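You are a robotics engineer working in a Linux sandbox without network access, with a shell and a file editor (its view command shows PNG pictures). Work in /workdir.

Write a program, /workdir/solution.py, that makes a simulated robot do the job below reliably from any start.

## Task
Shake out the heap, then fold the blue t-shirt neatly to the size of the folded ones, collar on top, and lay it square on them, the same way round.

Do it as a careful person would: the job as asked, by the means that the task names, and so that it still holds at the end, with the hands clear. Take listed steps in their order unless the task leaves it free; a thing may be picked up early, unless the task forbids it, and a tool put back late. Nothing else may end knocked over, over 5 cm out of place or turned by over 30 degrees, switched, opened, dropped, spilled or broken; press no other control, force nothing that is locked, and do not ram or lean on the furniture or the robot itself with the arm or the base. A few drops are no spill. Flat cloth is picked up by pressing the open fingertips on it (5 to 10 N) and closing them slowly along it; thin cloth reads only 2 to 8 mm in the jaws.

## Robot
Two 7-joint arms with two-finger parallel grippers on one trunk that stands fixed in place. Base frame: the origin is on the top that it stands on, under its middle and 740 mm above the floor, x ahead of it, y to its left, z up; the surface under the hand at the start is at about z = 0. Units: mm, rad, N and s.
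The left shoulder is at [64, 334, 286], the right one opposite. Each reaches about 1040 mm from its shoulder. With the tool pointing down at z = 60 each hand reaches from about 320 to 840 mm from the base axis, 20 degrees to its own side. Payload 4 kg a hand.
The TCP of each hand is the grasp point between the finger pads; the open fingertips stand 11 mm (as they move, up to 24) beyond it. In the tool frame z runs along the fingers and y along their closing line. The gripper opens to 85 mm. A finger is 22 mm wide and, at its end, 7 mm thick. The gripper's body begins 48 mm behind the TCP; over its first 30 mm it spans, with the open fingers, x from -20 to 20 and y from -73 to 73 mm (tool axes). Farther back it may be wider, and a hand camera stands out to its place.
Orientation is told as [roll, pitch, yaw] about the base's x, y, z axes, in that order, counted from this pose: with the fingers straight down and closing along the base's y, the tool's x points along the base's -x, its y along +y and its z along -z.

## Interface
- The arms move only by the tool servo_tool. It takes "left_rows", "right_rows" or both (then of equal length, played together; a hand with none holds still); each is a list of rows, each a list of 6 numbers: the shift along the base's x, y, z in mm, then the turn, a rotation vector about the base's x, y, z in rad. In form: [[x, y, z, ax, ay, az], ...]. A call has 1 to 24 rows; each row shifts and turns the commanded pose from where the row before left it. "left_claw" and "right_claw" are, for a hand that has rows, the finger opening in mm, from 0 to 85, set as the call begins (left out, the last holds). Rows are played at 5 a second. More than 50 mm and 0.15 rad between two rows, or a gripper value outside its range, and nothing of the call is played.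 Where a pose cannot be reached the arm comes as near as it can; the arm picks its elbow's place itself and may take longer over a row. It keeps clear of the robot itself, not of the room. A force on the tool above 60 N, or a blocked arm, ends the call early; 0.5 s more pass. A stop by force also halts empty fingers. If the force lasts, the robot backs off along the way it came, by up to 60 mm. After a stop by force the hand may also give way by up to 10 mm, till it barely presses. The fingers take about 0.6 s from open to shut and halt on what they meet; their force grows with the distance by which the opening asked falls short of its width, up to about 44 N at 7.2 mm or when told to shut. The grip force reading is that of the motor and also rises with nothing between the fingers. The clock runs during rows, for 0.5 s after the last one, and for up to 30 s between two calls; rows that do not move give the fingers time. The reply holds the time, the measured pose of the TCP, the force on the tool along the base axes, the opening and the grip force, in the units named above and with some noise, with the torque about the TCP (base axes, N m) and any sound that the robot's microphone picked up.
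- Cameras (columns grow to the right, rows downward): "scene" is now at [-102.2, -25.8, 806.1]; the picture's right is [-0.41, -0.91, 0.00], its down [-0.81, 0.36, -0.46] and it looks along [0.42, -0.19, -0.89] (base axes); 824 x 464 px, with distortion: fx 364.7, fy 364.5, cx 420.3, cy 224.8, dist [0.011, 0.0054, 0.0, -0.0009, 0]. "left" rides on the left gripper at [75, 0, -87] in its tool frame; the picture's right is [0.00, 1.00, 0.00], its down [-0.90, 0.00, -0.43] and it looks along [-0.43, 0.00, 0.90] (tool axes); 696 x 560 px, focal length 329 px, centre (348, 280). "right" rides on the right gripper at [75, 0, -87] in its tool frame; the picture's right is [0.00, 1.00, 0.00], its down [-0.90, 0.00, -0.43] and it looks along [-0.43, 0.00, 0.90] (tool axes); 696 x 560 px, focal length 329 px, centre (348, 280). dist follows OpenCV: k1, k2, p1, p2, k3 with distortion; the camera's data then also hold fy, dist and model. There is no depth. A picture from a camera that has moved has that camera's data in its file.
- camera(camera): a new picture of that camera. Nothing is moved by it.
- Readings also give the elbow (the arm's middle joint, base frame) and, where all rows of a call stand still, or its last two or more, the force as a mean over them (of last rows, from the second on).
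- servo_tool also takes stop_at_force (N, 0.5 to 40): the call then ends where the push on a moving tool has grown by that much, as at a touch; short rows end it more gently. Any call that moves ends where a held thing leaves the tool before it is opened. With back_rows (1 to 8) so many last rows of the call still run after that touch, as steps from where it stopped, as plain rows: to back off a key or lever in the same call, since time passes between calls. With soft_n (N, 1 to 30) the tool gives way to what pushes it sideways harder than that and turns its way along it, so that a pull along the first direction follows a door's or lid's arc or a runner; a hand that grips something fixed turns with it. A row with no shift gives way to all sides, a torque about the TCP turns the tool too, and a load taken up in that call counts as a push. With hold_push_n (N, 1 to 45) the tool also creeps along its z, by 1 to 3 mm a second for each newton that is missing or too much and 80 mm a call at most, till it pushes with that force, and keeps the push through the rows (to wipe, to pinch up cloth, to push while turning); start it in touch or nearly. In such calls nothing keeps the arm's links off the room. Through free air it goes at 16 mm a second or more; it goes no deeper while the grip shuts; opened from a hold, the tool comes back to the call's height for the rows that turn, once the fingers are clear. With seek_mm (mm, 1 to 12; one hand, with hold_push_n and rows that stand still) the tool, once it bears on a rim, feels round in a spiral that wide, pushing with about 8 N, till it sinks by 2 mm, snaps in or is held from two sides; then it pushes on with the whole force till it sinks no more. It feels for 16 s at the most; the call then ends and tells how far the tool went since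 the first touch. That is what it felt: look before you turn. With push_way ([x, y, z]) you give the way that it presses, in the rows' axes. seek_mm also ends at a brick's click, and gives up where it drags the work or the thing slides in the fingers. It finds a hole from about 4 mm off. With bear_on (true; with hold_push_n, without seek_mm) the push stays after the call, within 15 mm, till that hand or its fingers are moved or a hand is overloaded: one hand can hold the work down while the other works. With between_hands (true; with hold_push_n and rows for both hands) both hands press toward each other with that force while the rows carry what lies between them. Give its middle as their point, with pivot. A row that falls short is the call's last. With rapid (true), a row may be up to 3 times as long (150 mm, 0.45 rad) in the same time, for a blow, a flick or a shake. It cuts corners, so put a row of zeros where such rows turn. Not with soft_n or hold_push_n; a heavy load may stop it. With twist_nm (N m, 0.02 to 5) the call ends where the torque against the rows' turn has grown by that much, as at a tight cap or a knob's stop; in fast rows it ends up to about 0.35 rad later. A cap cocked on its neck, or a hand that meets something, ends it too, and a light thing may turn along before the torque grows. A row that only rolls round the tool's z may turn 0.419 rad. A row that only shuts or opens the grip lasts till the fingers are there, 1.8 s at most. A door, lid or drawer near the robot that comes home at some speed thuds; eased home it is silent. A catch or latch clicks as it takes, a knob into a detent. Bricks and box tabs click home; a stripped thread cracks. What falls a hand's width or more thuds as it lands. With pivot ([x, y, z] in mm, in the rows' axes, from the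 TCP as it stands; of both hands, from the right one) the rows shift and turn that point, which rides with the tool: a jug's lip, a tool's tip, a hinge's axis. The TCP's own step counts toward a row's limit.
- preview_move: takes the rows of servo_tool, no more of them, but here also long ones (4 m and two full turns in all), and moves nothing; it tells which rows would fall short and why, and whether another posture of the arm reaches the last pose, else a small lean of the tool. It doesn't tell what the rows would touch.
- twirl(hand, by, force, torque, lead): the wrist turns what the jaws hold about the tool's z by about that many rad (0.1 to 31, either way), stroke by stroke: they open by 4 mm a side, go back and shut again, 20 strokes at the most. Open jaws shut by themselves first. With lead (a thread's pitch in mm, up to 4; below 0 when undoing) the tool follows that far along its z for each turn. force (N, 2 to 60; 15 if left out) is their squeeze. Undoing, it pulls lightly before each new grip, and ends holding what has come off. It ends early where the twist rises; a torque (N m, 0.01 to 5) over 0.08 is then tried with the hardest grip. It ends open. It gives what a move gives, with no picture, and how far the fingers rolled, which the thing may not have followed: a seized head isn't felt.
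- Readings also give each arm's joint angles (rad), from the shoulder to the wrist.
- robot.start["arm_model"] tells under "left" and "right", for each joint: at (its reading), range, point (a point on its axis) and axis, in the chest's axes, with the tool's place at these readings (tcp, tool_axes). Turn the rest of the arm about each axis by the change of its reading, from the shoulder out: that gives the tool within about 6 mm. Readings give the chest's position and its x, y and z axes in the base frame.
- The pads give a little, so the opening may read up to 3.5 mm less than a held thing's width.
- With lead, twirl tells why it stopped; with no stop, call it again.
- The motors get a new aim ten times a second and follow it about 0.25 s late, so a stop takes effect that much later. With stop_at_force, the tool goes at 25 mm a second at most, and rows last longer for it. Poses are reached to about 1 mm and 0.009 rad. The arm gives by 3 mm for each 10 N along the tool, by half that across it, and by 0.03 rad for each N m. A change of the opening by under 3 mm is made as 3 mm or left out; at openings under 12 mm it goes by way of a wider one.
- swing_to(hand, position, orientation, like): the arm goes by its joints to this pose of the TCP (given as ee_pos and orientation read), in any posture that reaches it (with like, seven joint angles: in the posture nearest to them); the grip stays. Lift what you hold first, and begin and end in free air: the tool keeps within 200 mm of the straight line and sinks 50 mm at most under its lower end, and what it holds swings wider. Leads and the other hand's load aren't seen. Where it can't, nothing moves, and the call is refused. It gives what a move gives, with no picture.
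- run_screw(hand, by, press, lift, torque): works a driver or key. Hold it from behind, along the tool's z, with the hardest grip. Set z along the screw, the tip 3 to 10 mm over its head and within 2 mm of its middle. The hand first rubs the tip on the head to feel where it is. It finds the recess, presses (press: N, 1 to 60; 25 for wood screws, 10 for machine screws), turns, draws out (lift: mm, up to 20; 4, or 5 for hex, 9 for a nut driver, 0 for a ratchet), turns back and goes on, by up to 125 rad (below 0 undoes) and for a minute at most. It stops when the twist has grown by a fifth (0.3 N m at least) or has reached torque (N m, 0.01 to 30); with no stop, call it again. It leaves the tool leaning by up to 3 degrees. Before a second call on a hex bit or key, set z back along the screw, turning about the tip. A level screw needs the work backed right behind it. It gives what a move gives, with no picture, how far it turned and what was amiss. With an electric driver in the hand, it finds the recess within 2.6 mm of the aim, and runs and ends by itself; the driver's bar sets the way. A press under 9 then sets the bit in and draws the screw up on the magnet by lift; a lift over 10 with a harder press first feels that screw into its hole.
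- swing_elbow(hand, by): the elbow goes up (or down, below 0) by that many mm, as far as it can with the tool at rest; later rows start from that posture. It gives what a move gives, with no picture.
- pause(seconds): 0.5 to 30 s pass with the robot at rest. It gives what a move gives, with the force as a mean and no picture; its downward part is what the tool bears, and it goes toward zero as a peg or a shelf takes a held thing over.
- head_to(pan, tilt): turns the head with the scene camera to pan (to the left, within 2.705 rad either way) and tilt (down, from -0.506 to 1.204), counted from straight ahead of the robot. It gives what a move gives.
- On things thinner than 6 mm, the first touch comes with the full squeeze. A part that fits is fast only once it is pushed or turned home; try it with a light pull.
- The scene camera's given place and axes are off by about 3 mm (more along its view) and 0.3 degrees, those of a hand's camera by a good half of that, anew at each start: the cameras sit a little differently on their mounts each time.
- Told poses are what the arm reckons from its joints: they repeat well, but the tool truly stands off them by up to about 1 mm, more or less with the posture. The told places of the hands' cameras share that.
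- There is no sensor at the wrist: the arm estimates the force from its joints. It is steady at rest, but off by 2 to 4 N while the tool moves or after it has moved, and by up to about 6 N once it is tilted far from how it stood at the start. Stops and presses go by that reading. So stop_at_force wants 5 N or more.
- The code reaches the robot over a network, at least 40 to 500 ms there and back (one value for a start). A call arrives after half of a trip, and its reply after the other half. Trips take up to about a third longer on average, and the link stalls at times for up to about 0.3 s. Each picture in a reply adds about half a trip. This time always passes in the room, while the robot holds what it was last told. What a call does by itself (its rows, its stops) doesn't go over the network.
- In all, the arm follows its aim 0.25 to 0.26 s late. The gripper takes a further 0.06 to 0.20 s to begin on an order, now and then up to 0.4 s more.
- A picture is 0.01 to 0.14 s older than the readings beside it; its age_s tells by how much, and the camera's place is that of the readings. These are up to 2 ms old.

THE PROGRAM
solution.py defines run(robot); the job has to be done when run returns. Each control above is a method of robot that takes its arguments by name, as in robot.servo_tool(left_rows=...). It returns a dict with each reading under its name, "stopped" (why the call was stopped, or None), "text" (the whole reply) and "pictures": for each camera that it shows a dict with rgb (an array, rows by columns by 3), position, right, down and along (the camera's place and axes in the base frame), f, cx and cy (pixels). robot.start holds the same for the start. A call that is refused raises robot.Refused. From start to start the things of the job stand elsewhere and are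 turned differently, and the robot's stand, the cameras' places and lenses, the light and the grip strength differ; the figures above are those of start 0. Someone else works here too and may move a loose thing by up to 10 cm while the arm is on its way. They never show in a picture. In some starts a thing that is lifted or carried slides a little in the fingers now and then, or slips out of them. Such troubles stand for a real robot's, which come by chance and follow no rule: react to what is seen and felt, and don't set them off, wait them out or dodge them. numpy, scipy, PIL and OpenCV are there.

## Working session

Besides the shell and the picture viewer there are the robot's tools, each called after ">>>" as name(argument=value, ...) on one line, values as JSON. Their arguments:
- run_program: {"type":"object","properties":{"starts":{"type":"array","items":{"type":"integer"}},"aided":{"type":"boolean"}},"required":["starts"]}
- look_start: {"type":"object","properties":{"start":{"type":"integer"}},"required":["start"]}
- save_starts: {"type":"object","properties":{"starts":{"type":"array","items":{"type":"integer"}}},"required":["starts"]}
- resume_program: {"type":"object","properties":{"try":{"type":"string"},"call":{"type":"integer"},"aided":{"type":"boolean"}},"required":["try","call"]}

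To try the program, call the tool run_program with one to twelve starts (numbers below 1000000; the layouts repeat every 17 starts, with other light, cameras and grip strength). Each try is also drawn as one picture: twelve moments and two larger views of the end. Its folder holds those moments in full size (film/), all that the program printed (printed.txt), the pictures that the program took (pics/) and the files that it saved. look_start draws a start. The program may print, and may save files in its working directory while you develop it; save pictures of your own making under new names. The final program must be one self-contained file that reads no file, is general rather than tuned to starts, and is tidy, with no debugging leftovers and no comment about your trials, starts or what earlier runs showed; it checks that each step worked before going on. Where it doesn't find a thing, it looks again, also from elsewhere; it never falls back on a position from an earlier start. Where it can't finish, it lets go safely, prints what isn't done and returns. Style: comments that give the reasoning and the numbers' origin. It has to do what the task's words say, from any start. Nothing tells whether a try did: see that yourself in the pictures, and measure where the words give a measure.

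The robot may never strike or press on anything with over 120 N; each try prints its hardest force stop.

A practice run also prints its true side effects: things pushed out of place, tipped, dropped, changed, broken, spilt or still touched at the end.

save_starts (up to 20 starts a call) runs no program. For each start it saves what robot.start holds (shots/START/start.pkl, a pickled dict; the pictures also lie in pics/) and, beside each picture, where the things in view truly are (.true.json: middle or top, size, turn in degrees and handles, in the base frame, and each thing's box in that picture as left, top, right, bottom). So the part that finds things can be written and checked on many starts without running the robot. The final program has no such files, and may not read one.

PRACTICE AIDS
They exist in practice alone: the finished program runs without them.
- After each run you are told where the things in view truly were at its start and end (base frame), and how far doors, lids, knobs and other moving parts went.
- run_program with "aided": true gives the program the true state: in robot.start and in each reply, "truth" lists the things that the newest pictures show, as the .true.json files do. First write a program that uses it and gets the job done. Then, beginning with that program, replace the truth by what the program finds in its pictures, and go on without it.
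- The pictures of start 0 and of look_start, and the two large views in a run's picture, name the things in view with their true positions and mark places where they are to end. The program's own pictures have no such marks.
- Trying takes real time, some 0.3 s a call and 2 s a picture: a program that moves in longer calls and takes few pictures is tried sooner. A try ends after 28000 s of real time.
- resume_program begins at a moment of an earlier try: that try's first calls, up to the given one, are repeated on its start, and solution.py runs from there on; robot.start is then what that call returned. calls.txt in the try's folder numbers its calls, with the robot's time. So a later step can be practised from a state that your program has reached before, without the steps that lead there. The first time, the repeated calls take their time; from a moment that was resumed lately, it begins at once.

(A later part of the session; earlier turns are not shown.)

```bash
cd /workdir && ls && ls src dev runs && cat src/a_core.py
```

```text
dev
pics
runs
shots
solution.py
src
start0
dev:
b.sh
base.py
build.py
e1.py
e2.py
e3.py
e4.py
e5.py
e6.py
e7.py
e8.py
e9.py
geo.py
kin.py
load.py
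show.py
stages.txt
tail.py
top.py
x1.py
x2.py
x3.py
x4.py
x5.py
xlib.py

runs:
002_start9
003_start0
004_start0
004_start1
004_start12
004_start5
005_start0
006_start0
007_start0
008_start0
009_start0
010_start0
011_start0
012_start0
012_start1
012_start10
012_start12
012_start3
012_start5
013_start0
014_start0
015_start0
016_start0
017_start0
018_start0

src:
a_core.py
b_job.py
import cv2
import numpy as np
from scipy import ndimage
from scipy.spatial.transform import Rotation

HANDS = ('left', 'right')
OTHER = {'left': 'right', 'right': 'left'}
SIDE = {'left': 1.0, 'right': -1.0}
UP = np.array([0.0, 0.0, 1.0])
LEVEL_TOOL = np.diag([-1.0, 1.0, -1.0])
ELBOW_UP = [-0.5, 0.5, -0.5, 1.5, -0.3, 1.3, 1.6]
EMPTY = 0.6


class Trouble(Exception):
    """A step did not work; the shirt has to be put down and looked at again."""


def unit(v):
    v = np.asarray(v, float)
    return v / np.linalg.norm(v)


def at(xy, z):
    return np.array([xy[0], xy[1], z], float)


def frame(fingers, camera):
    z = unit(fingers)
    x = unit(np.asarray(camera, float) - z * np.dot(camera, z))
    return np.stack([x, np.cross(z, x), z], 1)


def heading(angle):
    return np.array([np.cos(angle), np.sin(angle)])


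def downward(azimuth, tilt=0.0):
    """Fingers down, camera on the side of azimuth, wrist leaning away from that side (degrees)."""
    side = at(heading(np.radians(azimuth)), 0)
    return frame(np.sin(np.radians(tilt)) * side - np.cos(np.radians(tilt)) * UP, side)


def inward(hand, tilt, ahead=0.0):
    """Camera toward the other arm; the wrist leans outward by tilt and away from the robot by ahead (degrees)."""
    lean = np.tan(np.radians([ahead, SIDE[hand] * tilt]))
    return frame(-at(lean, 1), [0, -SIDE[hand], 0])


class Arms:
    def __init__(self, robot):
        self.robot = robot
        self.last = robot.start
        self.aim = {h: self.pose(h) for h in HANDS}
        self.holding = set()

    def pose(self, hand):
        turn = Rotation.from_euler('xyz', self.last[hand + '_orientation']).as_matrix()
        return np.array(self.last[hand + '_ee_pos'], float), turn @ LEVEL_TOOL

    def place(self, hand):
        return self.pose(hand)[0]

    def has_cloth(self, hand):
        return self.last[hand + '_opening'] > EMPTY

    def check_hold(self):
        for hand in self.holding:
            if not self.has_cloth(hand):
                raise Trouble(f'the cloth left the {hand} hand')

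    def rows(self, paths, step, turn):
        now = {}
        for hand in paths:
            (p, r), (q, s) = self.pose(hand), self.aim[hand]
            near = np.linalg.norm(p - q) < 4 and Rotation.from_matrix(r @ s.T).magnitude() < 0.03
            now[hand] = (q, s) if near else (p, r)
        rows = {hand: [] for hand in paths}
        for poses in zip(*paths.values()):
            legs = {}
            for hand, (p, r) in zip(paths, poses):
                p, r = np.asarray(p, float), now[hand][1] if r is None else r
                legs[hand] = np.r_[p - now[hand][0], Rotation.from_matrix(r @ now[hand][1].T).as_rotvec()]
                now[hand] = (p, r)
            count = max(max(np.linalg.norm(d[:3]) / step, np.linalg.norm(d[3:]) / turn) for d in legs.values())
            count = max(1, int(np.ceil(count)))
            for hand in paths:
                rows[hand] += [(legs[hand] / count).tolist()] * count
        return rows, now

    def move(self, paths, claw=None, step=45.0, turn=0.14, slack=12.0, **options):
        rows, ends = self.rows(paths, step, turn)
        self.aim.update(ends)
        if claw is not None:
            options.update({hand + '_claw': claw for hand in paths})
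        for first in range(0, len(next(iter(rows.values()))), 24):
            part = {hand + '_rows': rows[hand][first:first + 24] for hand in paths}
            self.last = self.robot.servo_tool(**part, **options)
            if self.last['stopped']:
                raise Trouble(f'a move was stopped: {self.last["stopped"]}')
            self.check_hold()
        for hand in paths:
            if np.linalg.norm(self.place(hand) - ends[hand][0]) > slack:
                raise Trouble(f'the {hand} hand fell short of {ends[hand][0].round()}')

    def go(self, hand, place, turn=None, **options):
        self.move({hand: [(place, turn)]}, **options)

    def still(self, hands, count, claw=None, **options):
        options.update({hand + '_rows': [[0.0] * 6] * count for hand in hands})
        if claw is not None:
            options.update({hand + '_claw': claw for hand in hands})
        self.last = self.robot.servo_tool(**options)

    def close(self, hand):
        self.still([hand], 1, claw=0)
        if self.has_cloth(hand):
            self.holding.add(hand)
        return hand in self.holding

    def open(self, hands, claw):
        self.holding -= set(hands)
        self.still(hands, 1, claw=claw)

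    def pinch(self, spots, claw=32, push=6):
        """Takes flat cloth at hand: (place, orientation)."""
        hands = list(spots)
        self.move({h: [(at(p, 60), turn), (at(p, 26), turn)] for h, (p, turn) in spots.items()}, claw=claw, step=30)
        self.still(hands, 3, hold_push_n=push)
        self.still(hands, 3, claw=0, hold_push_n=push)
        self.holding |= set(hands)
        self.check_hold()

    def wait(self, seconds):
        self.last = self.robot.pause(seconds=seconds)
        self.check_hold()

    def swing(self, hand, place, turn):
        angles = Rotation.from_matrix(turn @ LEVEL_TOOL).as_euler('xyz')
        self.last = self.robot.swing_to(hand=hand, position=[float(v) for v in place],
                                        orientation=angles.tolist(), like=ELBOW_UP)
        self.aim[hand] = (np.asarray(place, float), turn)


def disc(radius):
    return cv2.getStructuringElement(cv2.MORPH_ELLIPSE, (2 * radius + 1, 2 * radius + 1))


def opened(mask, radius):
    return cv2.morphologyEx(mask.astype(np.uint8), cv2.MORPH_OPEN, disc(radius)) > 0


def closed(mask, radius):
    return cv2.morphologyEx(mask.astype(np.uint8), cv2.MORPH_CLOSE, disc(radius)) > 0


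def blobs(mask, least):
    labels, count = ndimage.label(mask)
    sizes = np.bincount(labels.ravel())[1:]
    return [labels == k + 1 for k in np.argsort(-sizes) if sizes[k] >= least]


SHIRT_STEP = np.array([0.18, 0.355])
CELL = 2.0
CORNER = np.array([-60.0, -640.0])
PLAN = CORNER + CELL * np.moveaxis(np.mgrid[0:400, 0:720], 0, -1)
X, Y = PLAN[..., 0], PLAN[..., 1]


def lookup(plan, points, outside=0.0):
    cells = np.moveaxis((np.asarray(points) - CORNER) / CELL, -1, 0)
    return ndimage.map_coordinates(plan.astype(np.float32), cells, order=1, cval=outside)


def grown(mask, mm):
    return ndimage.distance_transform_edt(~mask) * CELL <= mm


class View:
    def __init__(self, picture, table_hue=None):
        self.picture = picture
        self.origin = np.array(picture['position'], float)
        self.axes = np.array([picture['right'], picture['down'], picture['along']], float)
        light = np.log(cv2.GaussianBlur(picture['rgb'].astype(np.float32), (0, 0), 1.0) + 4)
        self.light = light.mean(2)
        self.hue = np.stack([light[..., 1] - light[..., 0], light[..., 2] - light[..., 1]], -1)
        if table_hue is not None:
            self.shade(table_hue)

    def shade(self, table_hue):
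        green, blue = np.moveaxis(self.hue - table_hue.astype(np.float32), -1, 0)
        self.blue = np.minimum(green + blue - SHIRT_STEP.sum() / 2, np.minimum(green + 0.04, blue - 0.1) * 2)
        self.table = (np.abs(green) < 0.11) & (np.abs(blue) < 0.12)

    def pixels(self, points):
        p = self.picture
        x, y, depth = np.moveaxis((points - self.origin) @ self.axes.T, -1, 0)
        x, y = x / np.maximum(depth, 1.0), y / np.maximum(depth, 1.0)
        if p.get('dist') is not None:
            k1, k2, p1, p2, k3 = p['dist']
            r = np.minimum(x * x + y * y, 4.0)
            x, y = x * k + 2 * p1 * x * y + p2 * (r + 2 * x * x), y * k + p1 * (r + 2 * y * y) + 2 * p2 * x * y
        u = np.where(depth > 1, p['cx'] + p['f'] * x, -1e4)
        return u, p['cy'] + p.get('fy', p['f']) * y, depth

    def sample(self, image, points, outside):
        u, v, _ = self.pixels(points)
        return ndimage.map_coordinates(image.astype(np.float32), [v, u], order=1, cval=outside)

    def plan(self, image, z=0.0, outside=0.0):
        return self.sample(image, np.dstack([PLAN, np.full(X.shape, z)]), outside)

    def cloth(self):
        return ndimage.binary_fill_holes(closed(opened(self.blue > 0, 1), 2))

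    def off_cloth(self, points):
        gap = self.sample(ndimage.distance_transform_edt(~self.cloth()), points, 1e3)
        return gap * self.pixels(points)[2] / self.picture['f']

    def printed(self):
        """The print: whatever is ringed by the shirt's blue and is lighter than it."""
        cloth = self.cloth()
        if not cloth.any():
            return cloth
        return cloth & (self.blue < -0.05) & (self.light > np.median(self.light[cloth]) + 0.15)


class Eyes:
    def __init__(self, robot):
        self.robot = robot
        self.table_hue = {}
        self.head = None

    def look(self, camera):
        return View(self.robot.camera(camera=camera)['pictures'][camera], self.table_hue.get(camera))

    def scene(self, pan, tilt):
        if self.head != (pan, tilt):
            self.robot.head_to(pan=pan, tilt=tilt)
            self.head = (pan, tilt)
        return self.look('scene')

    def calibrate(self, camera, view, table):
        u, v, _ = view.pixels(np.c_[PLAN[table], np.zeros(table.sum())])
        rows, columns = view.light.shape
        free = rows if camera == 'scene' else 0.55 * rows
        seen = (u >= 0) & (u < columns) & (v >= 0) & (v < free)
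        hues = view.hue[v[seen].astype(int), u[seen].astype(int)]
        hue = np.median(hues, 0)
        for _ in range(3):
            hue = np.median(hues[np.abs(hues - hue).max(1) < 0.12], 0)
        self.table_hue[camera] = hue
        view.shade(hue)
```

```bash
cd /workdir && cat src/b_job.py && cat dev/tail.py dev/build.py dev/stages.txt dev/b.sh dev/xlib.py dev/load.py
```

```text
AT_TABLE = (-0.2, 1.05)
AT_HANGING = (-0.15, 0.7)
PARK = {'left': np.array([470.0, 330.0, 330.0]), 'right': np.array([470.0, -480.0, 330.0])}

# Half of the flat shirt's outline: across from the middle, and down from the collar's corners.
OUTLINE = np.array([[0, 15], [30, 12], [57, 0], [155, 49], [215, 88], [272, 134], [209, 225], [168, 205],
                    [163, 478], [0, 478]], float)
LENGTH = OUTLINE[-1, 1]


def box_of(mask):
    (x, y), (a, b), angle = cv2.minAreaRect(PLAN[mask].astype(np.float32))
    return np.array([x, y]), np.array([a, b]), np.radians(angle)


def corner(mask, way, inset):
    """A point on the mask, inset from its edge, as far as it gets in the direction way."""
    points = PLAN[ndimage.distance_transform_edt(mask) * CELL >= inset]
    if not len(points):
        raise Trouble('no cloth where a corner should be')
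    reach = points @ unit(way)
    return points[reach > reach.max() - 2].mean(0)


class Axes:
    """The flat shirt's own frame: u across it (away from the robot), v from the collar to the hem."""

    def __init__(self, origin, angle):
        self.origin, self.angle = np.asarray(origin, float), angle
        self.u, self.v = heading(angle), heading(angle - np.pi / 2)

    def out(self, points):
        return self.origin + np.asarray(points, float) @ np.array([self.u, self.v])

    def into(self, points):
        return (np.asarray(points, float) - self.origin) @ np.array([self.u, self.v]).T


def along_line(corners, step=6.0):
    parts = [np.linspace(a, b, max(2, int(np.linalg.norm(b - a) / step)), endpoint=False)
             for a, b in zip(corners[:-1], corners[1:])]
    return np.concatenate(parts)


def fit_outline(edge, guess):
    """Lays the shirt's outline on the seen edges; the collar counts most as it can't be mistaken."""
    half = along_line(OUTLINE)
    points = np.concatenate([half, half * [-1, 1]])
    weight = np.where(points[:, 1] < 50, 3.0, 1.0)
    gap = ndimage.distance_transform_edt(~edge) * CELL
    best = guess
    for sigma, reach, step, swing in ((8.0, 66, 6, 15.0), (4.0, 6, 1, 2.5)):
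        near = np.exp(-0.5 * (gap / sigma) ** 2)
        shifts = np.moveaxis(np.mgrid[-reach:reach + 1:step, -reach:reach + 1:step], 0, -1).reshape(-1, 1, 2)
        found = []
        for angle in best.angle + np.radians(np.linspace(-swing, swing, 13)):
            middle = best.out([0, LENGTH / 2])
            origin = middle - Axes([0, 0], angle).out([0, LENGTH / 2])
            scores = lookup(near, Axes(origin, angle).out(points) + shifts) @ weight
            found.append((scores.max(), Axes(origin + shifts[scores.argmax(), 0], angle)))
        best = max(found, key=lambda f: f[0])[1]
    collar = points[(points[:, 1] < 50) & (points[:, 0] < 80)]
    return best, np.mean(lookup(gap, best.out(collar), 99) < 7)


class Job:
    def __init__(self, robot):
        self.robot = robot
        self.arms = Arms(robot)
        self.eyes = Eyes(robot)
        self.width, self.length = 212.0, 242.0

    def park(self):
        for hand in HANDS:
            self.arms.swing(hand, PARK[hand], inward(hand, 20))

    def survey(self):
        self.park()
        view = self.eyes.scene(*AT_TABLE)
        self.eyes.calibrate('scene', view, (X > 50) & (X < 480) & (Y > -350))
        top = blobs(opened(view.plan(view.table) > 0.5, 3), 5000)[0]
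        for hand in HANDS:
            self.eyes.calibrate(hand, self.eyes.look(hand), opened(top, 8))
        self.far = np.percentile(np.where(top, X, -1e3).max(0)[top.any(0)], 70)
        self.right = np.percentile(np.where(top, Y, 1e3).min(1)[top.any(1)], 30)
        things = blobs(self.cloth_plan(view, 25), 2500)
        fill = [t.sum() * CELL ** 2 / box_of(t)[1].prod() for t in things]
        self.pile = things[int(np.argmax(fill))]
        print('table', self.far, self.right, 'fill', np.round(fill, 2), [box_of(t) for t in things])

    def cloth_plan(self, view, z):
        blue = opened(view.plan(view.blue, z, -1) > 0, 2)
        return ndimage.binary_fill_holes(closed(blue, 2)) & (Y > self.right - 80) & (X < self.far + 180)

    def shirt_plan(self, view, z=4.0):
        found = blobs(opened(self.cloth_plan(view, z) & ~grown(self.pile, 22), 3), 1000)
        if not found:
            raise Trouble('the shirt is not seen')
        return found[0]

    def pick_heap(self):
        arms, hand = self.arms, 'left'
        turn = frame([0.1, -0.5, -0.85], UP)
        depth = ndimage.distance_transform_edt(self.shirt_plan(self.eyes.scene(*AT_TABLE), 50))
        spot = PLAN[depth > 0.8 * depth.max()].mean(0)
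        arms.go(hand, at(spot, 100) - 200 * turn[:, 2], turn, claw=50)
        for z in (100, 65, 35):
            arms.go(hand, at(spot, z), claw=50)
            if arms.close(hand):
                arms.go(hand, at(spot, 250))
                return hand
            arms.open([hand], 50)
        raise Trouble('the fingers closed on nothing')

    def hang_pose(self, hand):
        return np.array([min(400.0, self.far - 120), -40.0, 800.0]), frame([0.45, -0.87 * SIDE[hand], -0.2], UP)

    def shake(self, way):
        rows = [(k * np.r_[way, 0, 0, 0]).tolist() for k in (-1, 0, 1, 0, -1, 0, 1, 0)]
        self.arms.last = self.robot.servo_tool(rapid=True, **{h + '_rows': rows for h in self.arms.holding})
        self.arms.check_hold()

    def lowest_tip(self, views, top):
        points = np.moveaxis(np.mgrid[-170:171:4, -170:171:4, -600:-150:4], 0, -1).reshape(-1, 3) + top
        for view, margin in views:
            points = points[view.off_cloth(points) < margin]
        if len(points) < 50:
            raise Trouble('the hanging shirt is not seen')
        low = np.sort(points[:, 2])[8]
        lowest = points[points[:, 2] <= low + 4]
        seed = lowest[np.argmin(np.linalg.norm(lowest - lowest.mean(0), axis=1))]
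        tip = points[(points[:, 2] < low + 14) & (np.linalg.norm(points[:, :2] - seed[:2], axis=1) < 40)]
        print('tip', tip.mean(0).round(), low, 'spread', np.ptp(tip, axis=0), len(tip))
        return at(tip.mean(0), low)

    def take_lowest(self, holder):
        arms, eyes, free = self.arms, self.eyes, OTHER[holder]
        top = arms.place(holder)
        turn = frame([0, -SIDE[free], -0.1], UP)
        way = turn[:, 2]
        view = eyes.scene(*AT_HANGING)
        sheet = np.moveaxis(np.mgrid[0:1, -100:101:5, -600:-150:4], 0, -1).reshape(-1, 3) + top
        seen = sheet[view.off_cloth(sheet) < 1]
        if len(seen) < 20:
            raise Trouble('the hanging shirt is not seen')
        guess = at(top, np.clip(np.sort(seen[:, 2])[3] + 20, 300, 520))
        views = []
        for ahead in (130, -30):
            arms.go(free, guess - 240 * way + [ahead, 0, -25], turn, claw=85)
            views.append((eyes.look(free), 2))
        views.append((eyes.scene(*AT_HANGING), 10))
        tip = self.lowest_tip(views, top)
        arms.go(free, tip - 130 * way - 20 * UP)
        views.insert(0, (eyes.look(free), 2))
        tip = self.lowest_tip(views, top)
        grasp = tip + 17 * UP + 4 * way
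        arms.move({free: [(grasp - 90 * way, None), (grasp, None)]}, step=30)
        if not arms.close(free):
            arms.open([free], 85)
            arms.go(free, grasp - 150 * way)
            return None
        return top[2] - tip[2]

    def hand_over(self, old, length):
        arms, new = self.arms, OTHER[old]
        top, turn = self.hang_pose(new)
        span = max(0.7 * length, 200)
        level = at(top, 620) + [0, SIDE[new] * 0.3 * span, 0]
        aside = level + [0, SIDE[old] * span, -40]
        arms.move({new: [(level, frame([0.2, -SIDE[new], -0.2], UP))],
                   old: [(aside, frame([0.4, -SIDE[old], -0.5], UP))]})
        arms.open([old], 85)
        arms.go(old, aside - 70 * arms.pose(old)[1][:, 2], slack=60)
        wait = at(top, 420) + [100, SIDE[old] * 270, 0]
        arms.move({new: [(top, turn)], old: [(wait, frame([0, -SIDE[old], -0.1], UP))]}, slack=30)

    def shake_out(self, holder, clean):
        """Hand over hand to the lowest tip, until two opposite tips are held. clean counts the single tips so far."""
        self.arms.go(holder, *self.hang_pose(holder))
        for _ in range(8):
            self.shake([0, 0, 90])
            length = self.take_lowest(holder)
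            print('length', length)
            if length is None:
                continue
            clean = clean + 1 if length > 440 else 0
            if clean >= 2:
                return length
            self.hand_over(holder, length)
            holder = OTHER[holder]
        raise Trouble('the shirt stays tangled')

    def stretch(self, most):
        arms = self.arms
        way = unit(arms.place('left') - arms.place('right'))

        def pull():
            return (np.array(arms.last['right_mean force']) - arms.last['left_mean force']) @ way / 2

        def span():
            return np.linalg.norm(arms.place('left') - arms.place('right'))
        arms.still(HANDS, 3)
        slack = pull()
        while span() < most and pull() - slack < 2.0:
            arms.move({h: [(arms.aim[h][0] + 6 * SIDE[h] * way, None)] * 4 for h in HANDS})
            print('stretch', span(), pull() - slack)
        return span()

    def hanging_sheet(self, view):
        """The points of the upright plane through both hands, with what the picture shows there."""
        left, right = self.arms.place('left'), self.arms.place('right')
        share, drop = np.meshgrid(np.linspace(-0.2, 1.2, 140), np.arange(0, min(left[2], right[2]), 4.0))
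        points = right + share[..., None] * (left - right) - drop[..., None] * UP
        found = blobs(view.sample(view.cloth(), points, 0) > 0.5, 500)
        found = [f for f in found if drop[f].min() < 60]
        if not found:
            raise Trouble('the hanging shirt is not seen')
        area = 4 * 0.01 * np.linalg.norm(left - right)
        printed = (found[0] & (view.sample(view.printed(), points, 0) > 0.5)).sum() * area
        low = found[0] & (drop > drop[found[0]].max() - 25)
        print('sheet', share[low].mean(), drop[found[0]].max(), found[0].sum() * area, printed)
        return share[low].mean(), drop[found[0]].max(), printed

    def lay_diagonal(self, span):
        arms = self.arms

        def both(x, y, z, tilt, apart=span, ahead=0):
            return {h: [([x, y + SIDE[h] * apart / 2, z], inward(h, tilt, ahead))] for h in HANDS}
        arms.move(both(420, -100, 500, 55))
        self.shake([0, 0, 70])
        share, drop, _ = self.hanging_sheet(self.eyes.scene(*AT_HANGING))
        hem = 'left' if share > 0.5 else 'right'
        room = {'left': min(Y[self.pile].min() - 75, 90), 'right': self.right + 75}
        y = room[hem] - SIDE[hem] * span / 2
        end = self.far - 85
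        start = max(end - 330, 200)
        arms.move(both(start, y, 360, 45, ahead=15), slack=40)
        arms.move(both(start + 50, y, 260, 45), slack=40)
        ends = both(end, y, 40, 45)
        if hem == 'right':
            ends['left'] = [([end, min(y + span / 2, Y[self.pile].min() - 10), 90], inward('left', 45))]
        arms.move(ends, slack=40)
        arms.open(HANDS, 50)
        arms.move({h: [(arms.place(h) + [0, 50 * SIDE[h], 90], None)] for h in HANDS}, slack=60)
        self.park()
        return hem

    def corner_turn(self, hand, spot):
        """Fingers down, closing along x, leaning as far as the arm needs to reach the spot."""
        reach = np.linalg.norm(spot - [60, 335 * SIDE[hand]])
        if reach < 300 and SIDE[hand] * spot[1] < 370:
            return downward(np.degrees(np.arctan2(spot[1] - 335 * SIDE[hand], spot[0] - 60)),
                            -np.degrees(np.arcsin(min((350 - reach) / 309, 0.7))))
        return inward(hand, 15 if 300 < reach < 600 else 30)

    def take_tips(self, hem):
        """Pinches the laid shirt's free sleeve and hem corner, or the one that leads to the right pair."""
        arms = self.arms
        view = self.eyes.scene(*AT_TABLE)
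        shirt = self.shirt_plan(view)
        on_table = shirt & (X < self.far - 6) & (Y > self.right + 6)
        sleeve = corner(on_table, [-1, 0.6 * SIDE[hem]], 15)
        tip = corner(on_table, [0.45, SIDE[hem]], 12)
        printed = (shirt & (view.plan(view.printed(), 4) > 0.5)).sum() * CELL ** 2
        print('tips', hem, sleeve, tip, 'printed', printed, 'area', shirt.sum() * CELL ** 2)
        if hem == 'right':
            spots = {'left': sleeve, 'right': tip}
        else:
            spots = {'left': sleeve} if printed > 300 else {'right': tip}
        spots = {h: (p, self.corner_turn(h, p)) for h, p in spots.items()}
        arms.move({h: [(at(p, 130), turn)] for h, (p, turn) in spots.items()}, claw=32)
        arms.pinch(spots)
        arms.move({h: [(at(p, 150), None)] for h, (p, _) in spots.items()})
        return list(spots)

    def hold_side(self):
        """Holds the shirt up by sleeve and hem; says whether its back is toward the robot."""
        arms = self.arms
        arms.move({'left': [([400, -60, 400], inward('left', 40)), ([400, 10, 570], inward('left', 50))],
                   'right': [([430, -340, 380], inward('right', 40)), ([400, -300, 540], inward('right', 50))]})
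        self.span = self.stretch(400)
        self.shake([0, 0, 60])
        _, self.drop, printed = self.hanging_sheet(self.eyes.scene(*AT_HANGING))
        return printed < 1000

    def lay_open(self):
        arms = self.arms
        middle = self.far - 12 - self.width / 2
        collar = max(min(Y[self.pile].min() - 45, self.right + LENGTH + 50), self.right + LENGTH - 5)
        span = self.span - 10
        y = collar - 300
        # x and z of the sleeve hand, then of the hem hand
        stations = [(140, 530, 205, 500), (145, 480, 205, 455), (200, 450, 215, 410),
                    (300, 350, 235, 300), (350, 320, 290, 285), (middle + 250, 35, middle + 150, 35)]
        paths = {h: [] for h in HANDS}
        for k, (xl, zl, xr, zr) in enumerate(stations):
            apart = np.sqrt(span ** 2 - (xl - xr) ** 2 - (zl - zr) ** 2)
            share = k / (len(stations) - 1)
            paths['left'].append(([xl, y + apart / 2, zl], inward('left', 45 - 22 * share, 10 - 27 * share)))
            paths['right'].append(([xr, y - apart / 2, zr], inward('right', 42 - 20 * share, 28 - 45 * share)))
        arms.move(paths, slack=40)
        return Axes([middle, collar], 0.0)

    def edges(self, view, shirt):
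        """The shirt's edge where it is seen against the bare table."""
        table = opened(view.plan(view.table) > 0.5, 1) & (X < self.far - 4)
        return shirt & grown(~shirt, 2) & grown(table & ~shirt, 12)

    def fold_path(self, hand, axes, line, turns):
        """Carries the held point over the fold line u = line to its mirror image."""
        u, v = axes.into(self.arms.place(hand)[:2])
        arm = u - line
        land = line - arm + 6 * np.sign(arm)
        arc = [(0.25, 0.5), (0.5, 0.62), (0.75, 0.5), (1.0, 0.0)]
        return [(at(axes.out([u + k * (land - u), v]), 34 + lift * abs(arm)), turns(k)) for k, lift in arc]

    def fold_far_side(self, guess):
        arms = self.arms
        view = self.eyes.scene(*AT_TABLE)
        axes, match = fit_outline(self.edges(view, self.shirt_plan(view)), guess)
        print('axes', axes.origin, np.degrees(axes.angle), match)
        arms.move({h: self.fold_path(h, axes, self.width / 2, lambda k: inward(h, 23, -17 + 34 * k)) for h in HANDS},
                  slack=30)
        self.eyes.scene(*AT_TABLE)
        self.let_go(HANDS)
        return axes

    def let_go(self, hands):
        arms = self.arms
        arms.open(hands, 28)
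        arms.move({h: [(arms.place(h) - 30 * arms.pose(h)[1][:, 2], None), (arms.place(h) + 120 * UP, None)]
                   for h in hands}, slack=60)

    def fold_near_side(self, axes):
        arms = self.arms
        view = self.eyes.scene(*AT_TABLE)
        shirt = self.shirt_plan(view) & (Y > self.right + 6)
        v = axes.into(PLAN)[..., 1]
        spots = {'left': corner(shirt & (v < 260), -axes.u - 0.3 * axes.v, 15),
                 'right': corner(shirt & (v > 300), -axes.u + axes.v, 15)}
        print('near', spots, [axes.into(p) for p in spots.values()])
        turns = {'left': inward('left', 15), 'right': inward('right', 30)}
        arms.move({h: [(at(spots[h], 130), turns[h])] for h in HANDS}, claw=32)
        arms.pinch({h: (spots[h], turns[h]) for h in HANDS})
        arms.move({h: self.fold_path(h, axes, -self.width / 2, lambda k: inward(h, 25, -15 * k)) for h in HANDS},
                  slack=30)
        self.eyes.scene(*AT_TABLE)
        self.let_go(HANDS)
        self.park()
        self.eyes.scene(*AT_TABLE)

    def open_out(self, holder, clean):
        for _ in range(4):
            hands = self.take_tips(self.lay_diagonal(self.shake_out(holder, clean)))
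            holder, clean = hands[0], 1
            if len(hands) == 2:
                if self.hold_side():
                    return self.lay_open()
                holder = 'left'
                self.hand_over('right', self.span)
        raise Trouble('the shirt would not come round')


def run(robot):
    job = Job(robot)
    job.survey()
    axes = job.open_out(job.pick_heap(), 0)
    job.fold_near_side(job.fold_far_side(axes))

# ---------------- development wrapper ----------------
import time as _time, pickle as _pickle, base64 as _b64, traceback as _tb, zlib as _zlib
_LOG=open('log.txt','w',buffering=1); _print=print; _T0=_time.time()
np.set_printoptions(precision=1,suppress=True,linewidth=200)
def print(*a): _print(*a,file=_LOG)
class Proxy:
    def __init__(s,r,n0): s._r=r; s.start=r.start; s.Refused=r.Refused; s.n=n0; s.truth=None; s.last=r.start; s.stage=''
    def __getattr__(s,name):
        f=getattr(s._r,name)
        def call(**kw):
            s.n+=1
            try: rep=f(**kw)
            except s.Refused as e:
                print('#%d'%s.n,name,'REFUSED',e); raise
            if 'left_ee_pos' in rep: s.last=rep
            nrows=max([len(v) for k,v in kw.items() if k.endswith('_rows')]+[0])
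            print('#%d'%s.n,name,'t',rep.get('time_s'),'real %.0f'%(_time.time()-_T0),{k:(v if not isinstance(v,list) else np.round(v,2).tolist()) for k,v in kw.items() if not k.endswith('_rows')},nrows,'STOP %s'%rep['stopped'] if rep.get('stopped') else '')
            for h in('left','right'):
                if h+'_ee_pos' in rep and (h+'_rows' in kw or kw.get('hand')==h): print('     ',h[0],rep[h+'_ee_pos'],'F',rep.get(h+'_mean force') or rep[h+'_ft_force'],'op',rep[h+'_opening'],rep[h+'_grip_force'],np.round(rep[h+'_joint angles'],1).tolist())
            for l in rep['text'].split('\n'):
                if not l.startswith(('left_','right_','chest','head','time_s','truth','taken','left joints','right joints')) and l.strip(): print('      >>',l[:260])
            for t in rep.get('truth') or []:
                if t['name']=='blue t-shirt':
                    s.truth=t
                    if name=='camera': print('      truth',t['own_corners'],t['neck'],t['lies_open'],t['top_z'])
            for c,p in (rep.get('pictures') or {}).items():
                _pickle.dump(dict(p,truth=s.truth,alltruth=rep.get('truth'),tag=s.stage,hands={h:(s.last[h+'_ee_pos'],s.last[h+'_orientation']) for h in('left','right')}),open('p%03d_%s.pkl'%(s.n,c),'wb'))
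            return rep
        return call
def _state(job):
    return dict(job={k:v for k,v in job.__dict__.items() if k not in('robot','arms','eyes')},hue=job.eyes.table_hue,head=job.eyes.head,holding=job.arms.holding,aim=job.arms.aim)
def _wrap(name):
    f=getattr(Job,name)
    def g(self,*a,**k):
        r=self.robot; print('== %s @%d'%(name,r.n),[x for x in a if np.size(x)<5] if all(not isinstance(x,(dict,list,tuple)) for x in a) else ''); old=r.stage; r.stage=name
        try: open('s%03d_%s.st'%(r.n,name),'wb').write(_zlib.compress(_pickle.dumps(dict(_state(self),args=a,kw=k))))
        except Exception as e: print('no state',e)
        try: return f(self,*a,**k)
        finally: r.stage=old
    setattr(Job,name,g)
for _n in STAGES:
    if hasattr(Job,_n): _wrap(_n)
_run=run
def run(robot):
    r=Proxy(robot,CALL0); job=None
    try:
        if STATE is None and 'experiment' not in globals(): _run(r)
        else:
            job=Job(r); st={}
            if STATE is not None:
                st=_pickle.loads(_zlib.decompress(_b64.b64decode(STATE)))
                job.__dict__.update(st['job']); job.eyes.table_hue=st['hue']; job.eyes.head=st['head']; job.arms.holding=st['holding']; job.arms.aim=st['aim']
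            experiment(job,*st.get('args',()))
    except Exception:
        print(_tb.format_exc()); _print(_tb.format_exc()[-600:])
    if job is not None: open('s%03d_end.st'%r.n,'wb').write(_zlib.compress(_pickle.dumps(dict(_state(job),args=(),kw={}))))
    _print('calls',r.n,'t',r.last.get('time_s'),'real %.0f'%(_time.time()-_T0))
import sys,glob,base64,re,os
# build.py [experiment.py] [state.st]
src=''.join(open(f).read() for f in sorted(glob.glob('/workdir/src/*.py')))
exp=''; state=None; call0=0
for a in sys.argv[1:]:
    if a.endswith('.py'): exp=open(a).read()
    if a.endswith('.st'): state=base64.b64encode(open(a,'rb').read()).decode(); call0=int(os.path.basename(a)[1:].split('_')[0])
stages=open('/workdir/dev/stages.txt').read().split()
out=src+'\n'+exp+'\nSTAGES=%r\nSTATE=%r\nCALL0=%d\n'%(stages,state,call0)+open('/workdir/dev/tail.py').read()
if state is not None: out=out.replace("self.last = robot.start\n        self.aim = {h: self.pose(h) for h in HANDS}","self.last = robot.start if 'left_ee_pos' in robot.start else robot.pause(seconds=0.5)\n        self.aim = {h: self.pose(h) for h in HANDS}")
open('/workdir/solution.py','w').write(out); compile(out,'s','exec'); print('built, call',call0)
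survey pick_heap take_lowest hand_over lay_diagonal take_tips hold_side lay_open fold_far_side fold_near_side
#!/bin/bash
# b.sh exp.py call0
cat /workdir/dev/xlib.py $1 > /tmp/exp.py; python3 /workdir/dev/build.py /tmp/exp.py $3; [ -n "$2" ] && sed -i "s/^CALL0=.*/CALL0=$2/" /workdir/solution.py; true
def pinch(job,T,op=40,push=6,z0=22,check=True):
    a=job.arms
    a.move({h:[(at(p,90),R),(at(p,z0),R)] for h,(p,R) in T.items()},claw=op)
    a.still(list(T),4,hold_push_n=push)
    a.still(list(T),3,claw=0,hold_push_n=push)
    a.holding|=set(T)
    if check: a.check_hold()
def rz(d): return Rotation.from_rotvec([0,0,np.radians(d)]).as_matrix()
import sys,pickle,glob,zlib,cv2,numpy as np
sys.path.insert(0,'/workdir/dev')
exec(''.join(open(f).read() for f in sorted(glob.glob('/workdir/src/*.py'))),globals())
def pic(f): return pickle.load(open(glob.glob(f)[0],'rb'))
class _R: start=pickle.load(open('/workdir/shots/0/start.pkl','rb'))
```

```bash
cd /workdir && python3 dev/build.py && cat dev/show.py dev/top.py
```

```text
built, call 0
import sys,glob,pickle,cv2,numpy as np
# usage: show.py out cols scale files...
def sheet(ims,cols,out):
    h=max(i.shape[0] for i in ims); w=max(i.shape[1] for i in ims)
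    rows=(len(ims)+cols-1)//cols; S=np.zeros((rows*h,cols*w,3),np.uint8)
    for k,i in enumerate(ims): S[k//cols*h:k//cols*h+i.shape[0],k%cols*w:k%cols*w+i.shape[1]]=i
    cv2.imwrite(out,S)
if __name__=='__main__':
    out,cols,sc=sys.argv[1],int(sys.argv[2]),float(sys.argv[3]); ims=[]
    for f in sys.argv[4:]:
        if f.endswith('pkl'):
            p=pickle.load(open(f,'rb')); im=p['rgb'][:,:,::-1].copy(); t=p.get('tag','')
        else: im=cv2.imread(f); t=''
        im=cv2.resize(im,None,fx=sc,fy=sc,interpolation=cv2.INTER_AREA if sc<1 else cv2.INTER_CUBIC)
        cv2.putText(im,f.replace('runs/','').replace('.pkl','').replace('start','s')+' '+str(t),(3,12),0,0.42,(0,255,255),1); ims.append(im)
    sheet(ims,cols,out)
import sys,pickle,cv2,numpy as np
sys.path.insert(0,'/workdir/dev')
from geo import *
from show import sheet
# top.py out cols scale files  (ortho views of the work area); env BOX
import os
x0,x1,y0,y1=map(float,os.environ.get('BOX','50,620,-480,200').split(','))
z=float(os.environ.get('Z',2))
out,cols,s=sys.argv[1],int(sys.argv[2]),float(sys.argv[3]); ims=[]
for f in sys.argv[4:]:
    p=pickle.load(open(f,'rb')); im=ortho(p,x0,x1,y0,y1,s,z)
    im=np.clip(im.astype(float)*float(os.environ.get('GAIN',1.4)),0,255).astype(np.uint8)
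    im=grid(im,int(x0),int(x1),int(y0),int(y1),s)[:,:,::-1].copy()
    t=p.get('truth')
    if t:
        for k,c in enumerate(t['own_corners']+[t['neck']]):
            q=(int((y1-c[1])/s),int((x1-c[0])/s)); cv2.circle(im,q,2,(255,0,255),-1); cv2.putText(im,'0123N'[k],(q[0]+3,q[1]),0,0.4,(255,0,255),1)
    cv2.putText(im,f.replace('runs/','').replace('.pkl','').replace('start','s')+' '+str(t['lies_open'] if t else ''),(3,im.shape[0]-5),0,0.42,(0,255,255),1); ims.append(im)
sheet(ims,cols,out)
```

>>> run_program(starts=[0,1,3,5,6,12], aided=true)

```text
start 0: the program ran to its end; ended at 298 s after 180 calls; force stops 0; side effects: shop tee is still touched; picture: runs/019_start0/film.png
truly, at the start (base frame, mm): blue t-shirt middle [231.0, -206.0, 36.0], its own corners (two of the hem, then the upper outer ends) [[226.0, -132.0, 1.0], [256.0, -178.0, 2.0], [241.0, -306.0, 1.0], [162.0, -161.0, 5.0]], the middle of its top edge [223.0, -239.0, 52.0], 17% lying open; white bead middle [245.0, -540.0, 23.0], turned 90.0 degrees; red bead middle [245.0, -600.0, 23.0], turned 90.0 degrees; lure propeller middle [183.0, -570.0, 26.0], turned 90.0 degrees; lure parts board middle [150.0, -570.0, 14.0], turned 90.0 degrees; striped lure body middle [57.0, -540.0, 36.0], turned 90.0 degrees
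truly, at the end (base frame, mm): blue t-shirt middle [417.0, -71.0, 495.0], its own corners (two of the hem, then the upper outer ends) [[375.0, -4.0, 245.0], [360.0, -54.0, 411.0], [405.0, -70.0, 785.0], [409.0, -128.0, 279.0]], the middle of its top edge [347.0, -40.0, 540.0], 10% lying open
 recent call last):
  File "solution.py", line 677, in run
    if STATE is None and 'experiment' not in globals(): _run(r)
                                                        ~~~~^^^
  File "solution.py", line 623, in run
    axes = job.open_out(job.pick_heap(), 0)
  File "solution.py", line 610, in open_out
    hands = self.take_tips(self.lay_diagonal(self.shake_out(holder, clean)))
                                             ~~~~~~~~~~~~~~^^^^^^^^^^^^^^^
  File "solution.py", line 447, in shake_out
    raise Trouble('the shirt stays tangled')
<run_path>.Trouble: the shirt stays tangled

calls 180 t 298.0 real 1569

start 1: the program ran to its end; ended at 270 s after 189 calls; force stops 0; side effects: shop tee is still touched; picture: runs/019_start1/film.png
truly, at the start (base frame, mm): blue t-shirt middle [234.0, -219.0, 36.0], its own corners (two of the hem, then the upper outer ends) [[312.0, -222.0, 2.0], [232.0, -244.0, 5.0], [232.0, -120.0, 1.0], [295.0, -290.0, 2.0]], the middle of its top edge [148.0, -165.0, 5.0], 17% lying open; lure parts board middle [150.0, -570.0, 14.0], turned 90.0 degrees; lure propeller middle [120.0, -570.0, 26.0], turned 90.0 degrees; folded blue t-shirt middle [348.0, 193.0, 31.0], turned 99.0 degrees; striped lure body middle [57.0, -540.0, 36.0], turned 90.0 degrees; folded blue t-shirt middle [337.0, 181.0, 10.0], turned 97.0 degrees
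truly, at the end (base frame, mm): blue t-shirt middle [415.0, -61.0, 512.0], its own corners (two of the hem, then the upper outer ends) [[370.0, -33.0, 409.0], [361.0, -57.0, 246.0], [480.0, -57.0, 309.0], [411.0, -75.0, 757.0]], the middle of its top edge [420.0, -129.0, 573.0], 11% lying open; white bead middle [245.0, -540.0, 23.0], turned 90.0 degrees; red bead middle [245.0, -600.0, 23.0], turned 90.0 degrees; lure propeller middle [183.0, -570.0, 26.0], turned 90.0 degrees
 recent call last):
  File "solution.py", line 677, in run
    if STATE is None and 'experiment' not in globals(): _run(r)
                                                        ~~~~^^^
  File "solution.py", line 623, in run
    axes = job.open_out(job.pick_heap(), 0)
  File "solution.py", line 610, in open_out
    hands = self.take_tips(self.lay_diagonal(self.shake_out(holder, clean)))
                                             ~~~~~~~~~~~~~~^^^^^^^^^^^^^^^
  File "solution.py", line 447, in shake_out
    raise Trouble('the shirt stays tangled')
<run_path>.Trouble: the shirt stays tangled

calls 189 t 269.7 real 1447

start 3: the program ran to its end; ended at 212 s after 121 calls; force stops 0; side effects: shop tee is still touched; picture: runs/019_start3/film.png
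truly, at the start (base frame, mm): blue t-shirt middle [184.0, -169.0, 36.0], its own corners (two of the hem, then the upper outer ends) [[262.0, -172.0, 2.0], [182.0, -194.0, 5.0], [182.0, -70.0, 1.0], [245.0, -240.0, 2.0]], the middle of its top edge [98.0, -115.0, 5.0], 17% lying open; red bead middle [195.0, -550.0, 23.0], turned 90.0 degrees; white bead middle [195.0, -490.0, 23.0], turned 90.0 degrees; lure parts board middle [100.0, -520.0, 14.0], turned 90.0 degrees
truly, at the end (base frame, mm): blue t-shirt middle [375.0, -63.0, 520.0], its own corners (two of the hem, then the upper outer ends) [[434.0, -21.0, 508.0], [383.0, -49.0, 795.0], [326.0, -113.0, 469.0], [435.0, -117.0, 275.0]], the middle of its top edge [413.0, -8.0, 347.0], 12% lying open
 recent call last):
  File "solution.py", line 677, in run
    if STATE is None and 'experiment' not in globals(): _run(r)
                                                        ~~~~^^^
  File "solution.py", line 623, in run
    axes = job.open_out(job.pick_heap(), 0)
  File "solution.py", line 610, in open_out
    hands = self.take_tips(self.lay_diagonal(self.shake_out(holder, clean)))
                                             ~~~~~~~~~~~~~~^^^^^^^^^^^^^^^
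  File "solution.py", line 447, in shake_out
    raise Trouble('the shirt stays tangled')
<run_path>.Trouble: the shirt stays tangled

calls 121 t 212.1 real 1154

start 5: the program ran to its end; ended at 199 s after 112 calls; force stops 0; side effects: shop tee is still touched; picture: runs/019_start5/film.png
truly, at the start (base frame, mm): blue t-shirt middle [254.0, -202.0, 36.0], its own corners (two of the hem, then the upper outer ends) [[176.0, -198.0, 2.0], [256.0, -176.0, 5.0], [256.0, -300.0, 1.0], [193.0, -130.0, 2.0]], the middle of its top edge [340.0, -256.0, 5.0], 17% lying open; white bead middle [245.0, -540.0, 23.0], turned 90.0 degrees; red bead middle [245.0, -600.0, 23.0], turned 90.0 degrees; lure propeller middle [183.0, -570.0, 26.0], turned 90.0 degrees; lure parts board middle [150.0, -570.0, 14.0], turned 90.0 degrees; folded blue t-shirt middle [376.0, 249.0, 31.0], turned 101.0 degrees; striped lure body middle [57.0, -540.0, 36.0], turned 90.0 degrees; folded blue t-shirt middle [365.0, 237.0, 10.0], turned 99.0 degrees
truly, at the end (base frame, mm): blue t-shirt middle [293.0, -179.0, 241.0], its own corners (two of the hem, then the upper outer ends) [[312.0, -364.0, 409.0], [314.0, -212.0, 172.0], [241.0, -165.0, 1.0], [239.0, -59.0, 423.0]], the middle of its top edge [245.0, -21.0, 161.0], 15% lying open; white bead middle [245.0, -540.0, 23.0], turned 90.0 degrees
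                         ~~~~^^^
  File "solution.py", line 623, in run
    axes = job.open_out(job.pick_heap(), 0)
  File "solution.py", line 614, in open_out
    return self.lay_open()
           ~~~~~~~~~~~~~^^
  File "solution.py", line 668, in g
    try: return f(self,*a,**k)
                ~^^^^^^^^^^^^^
  File "solution.py", line 557, in lay_open
    arms.move(paths, slack=40)
    ~~~~~~~~~^^^^^^^^^^^^^^^^^
  File "solution.py", line 104, in move
    raise Trouble(f'the {hand} hand fell short of {ends[hand][0].round()}')
<run_path>.Trouble: the left hand fell short of [694. -47.  35.]

calls 112 t 198.8 real 1159

start 6: the program ran to its end; ended at 230 s after 131 calls; force stops 0; side effects: shop tee is still touched; picture: runs/019_start6/film.png
truly, at the start (base frame, mm): blue t-shirt middle [234.0, -219.0, 36.0], its own corners (two of the hem, then the upper outer ends) [[312.0, -222.0, 2.0], [232.0, -244.0, 5.0], [232.0, -120.0, 1.0], [295.0, -290.0, 2.0]], the middle of its top edge [148.0, -165.0, 5.0], 17% lying open; white bead middle [245.0, -540.0, 23.0], turned 90.0 degrees; lure parts board middle [150.0, -570.0, 14.0], turned 90.0 degrees
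truly, at the end (base frame, mm): blue t-shirt middle [377.0, -203.0, 239.0], its own corners (two of the hem, then the upper outer ends) [[401.0, -389.0, 411.0], [403.0, -413.0, 113.0], [332.0, -184.0, 1.0], [348.0, -23.0, 436.0]], the middle of its top edge [354.0, -38.0, 167.0], 13% lying open
                         ~~~~^^^
  File "solution.py", line 623, in run
    axes = job.open_out(job.pick_heap(), 0)
  File "solution.py", line 614, in open_out
    return self.lay_open()
           ~~~~~~~~~~~~~^^
  File "solution.py", line 668, in g
    try: return f(self,*a,**k)
                ~^^^^^^^^^^^^^
  File "solution.py", line 557, in lay_open
    arms.move(paths, slack=40)
    ~~~~~~~~~^^^^^^^^^^^^^^^^^
  File "solution.py", line 104, in move
    raise Trouble(f'the {hand} hand fell short of {ends[hand][0].round()}')
<run_path>.Trouble: the left hand fell short of [684. -70.  35.]

calls 131 t 229.6 real 1311

start 12: the program ran to its end; ended at 146 s after 86 calls; force stops 0; side effects: shop tee is still touched; picture: runs/019_start12/film.png
truly, at the start (base frame, mm): blue t-shirt middle [257.0, -214.0, 36.0], its own corners (two of the hem, then the upper outer ends) [[262.0, -288.0, 1.0], [232.0, -242.0, 2.0], [247.0, -114.0, 1.0], [326.0, -259.0, 5.0]], the middle of its top edge [265.0, -181.0, 52.0], 17% lying open; white bead middle [245.0, -540.0, 23.0], turned 90.0 degrees; red bead middle [245.0, -600.0, 23.0], turned 90.0 degrees; lure propeller middle [183.0, -570.0, 26.0], turned 90.0 degrees; lure parts board middle [150.0, -570.0, 14.0], turned 90.0 degrees; striped lure body middle [57.0, -540.0, 36.0], turned 90.0 degrees
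truly, at the end (base frame, mm): blue t-shirt middle [355.0, -173.0, 242.0], its own corners (two of the hem, then the upper outer ends) [[351.0, -393.0, 403.0], [403.0, -275.0, 186.0], [306.0, -169.0, 1.0], [310.0, -18.0, 422.0]], the middle of its top edge [353.0, 3.0, 166.0], 14% lying open
                         ~~~~^^^
  File "solution.py", line 623, in run
    axes = job.open_out(job.pick_heap(), 0)
  File "solution.py", line 614, in open_out
    return self.lay_open()
           ~~~~~~~~~~~~~^^
  File "solution.py", line 668, in g
    try: return f(self,*a,**k)
                ~^^^^^^^^^^^^^
  File "solution.py", line 557, in lay_open
    arms.move(paths, slack=40)
    ~~~~~~~~~^^^^^^^^^^^^^^^^^
  File "solution.py", line 104, in move
    raise Trouble(f'the {hand} hand fell short of {ends[hand][0].round()}')
<run_path>.Trouble: the left hand fell short of [688. -27.  35.]

calls 86 t 146.0 real 826
```

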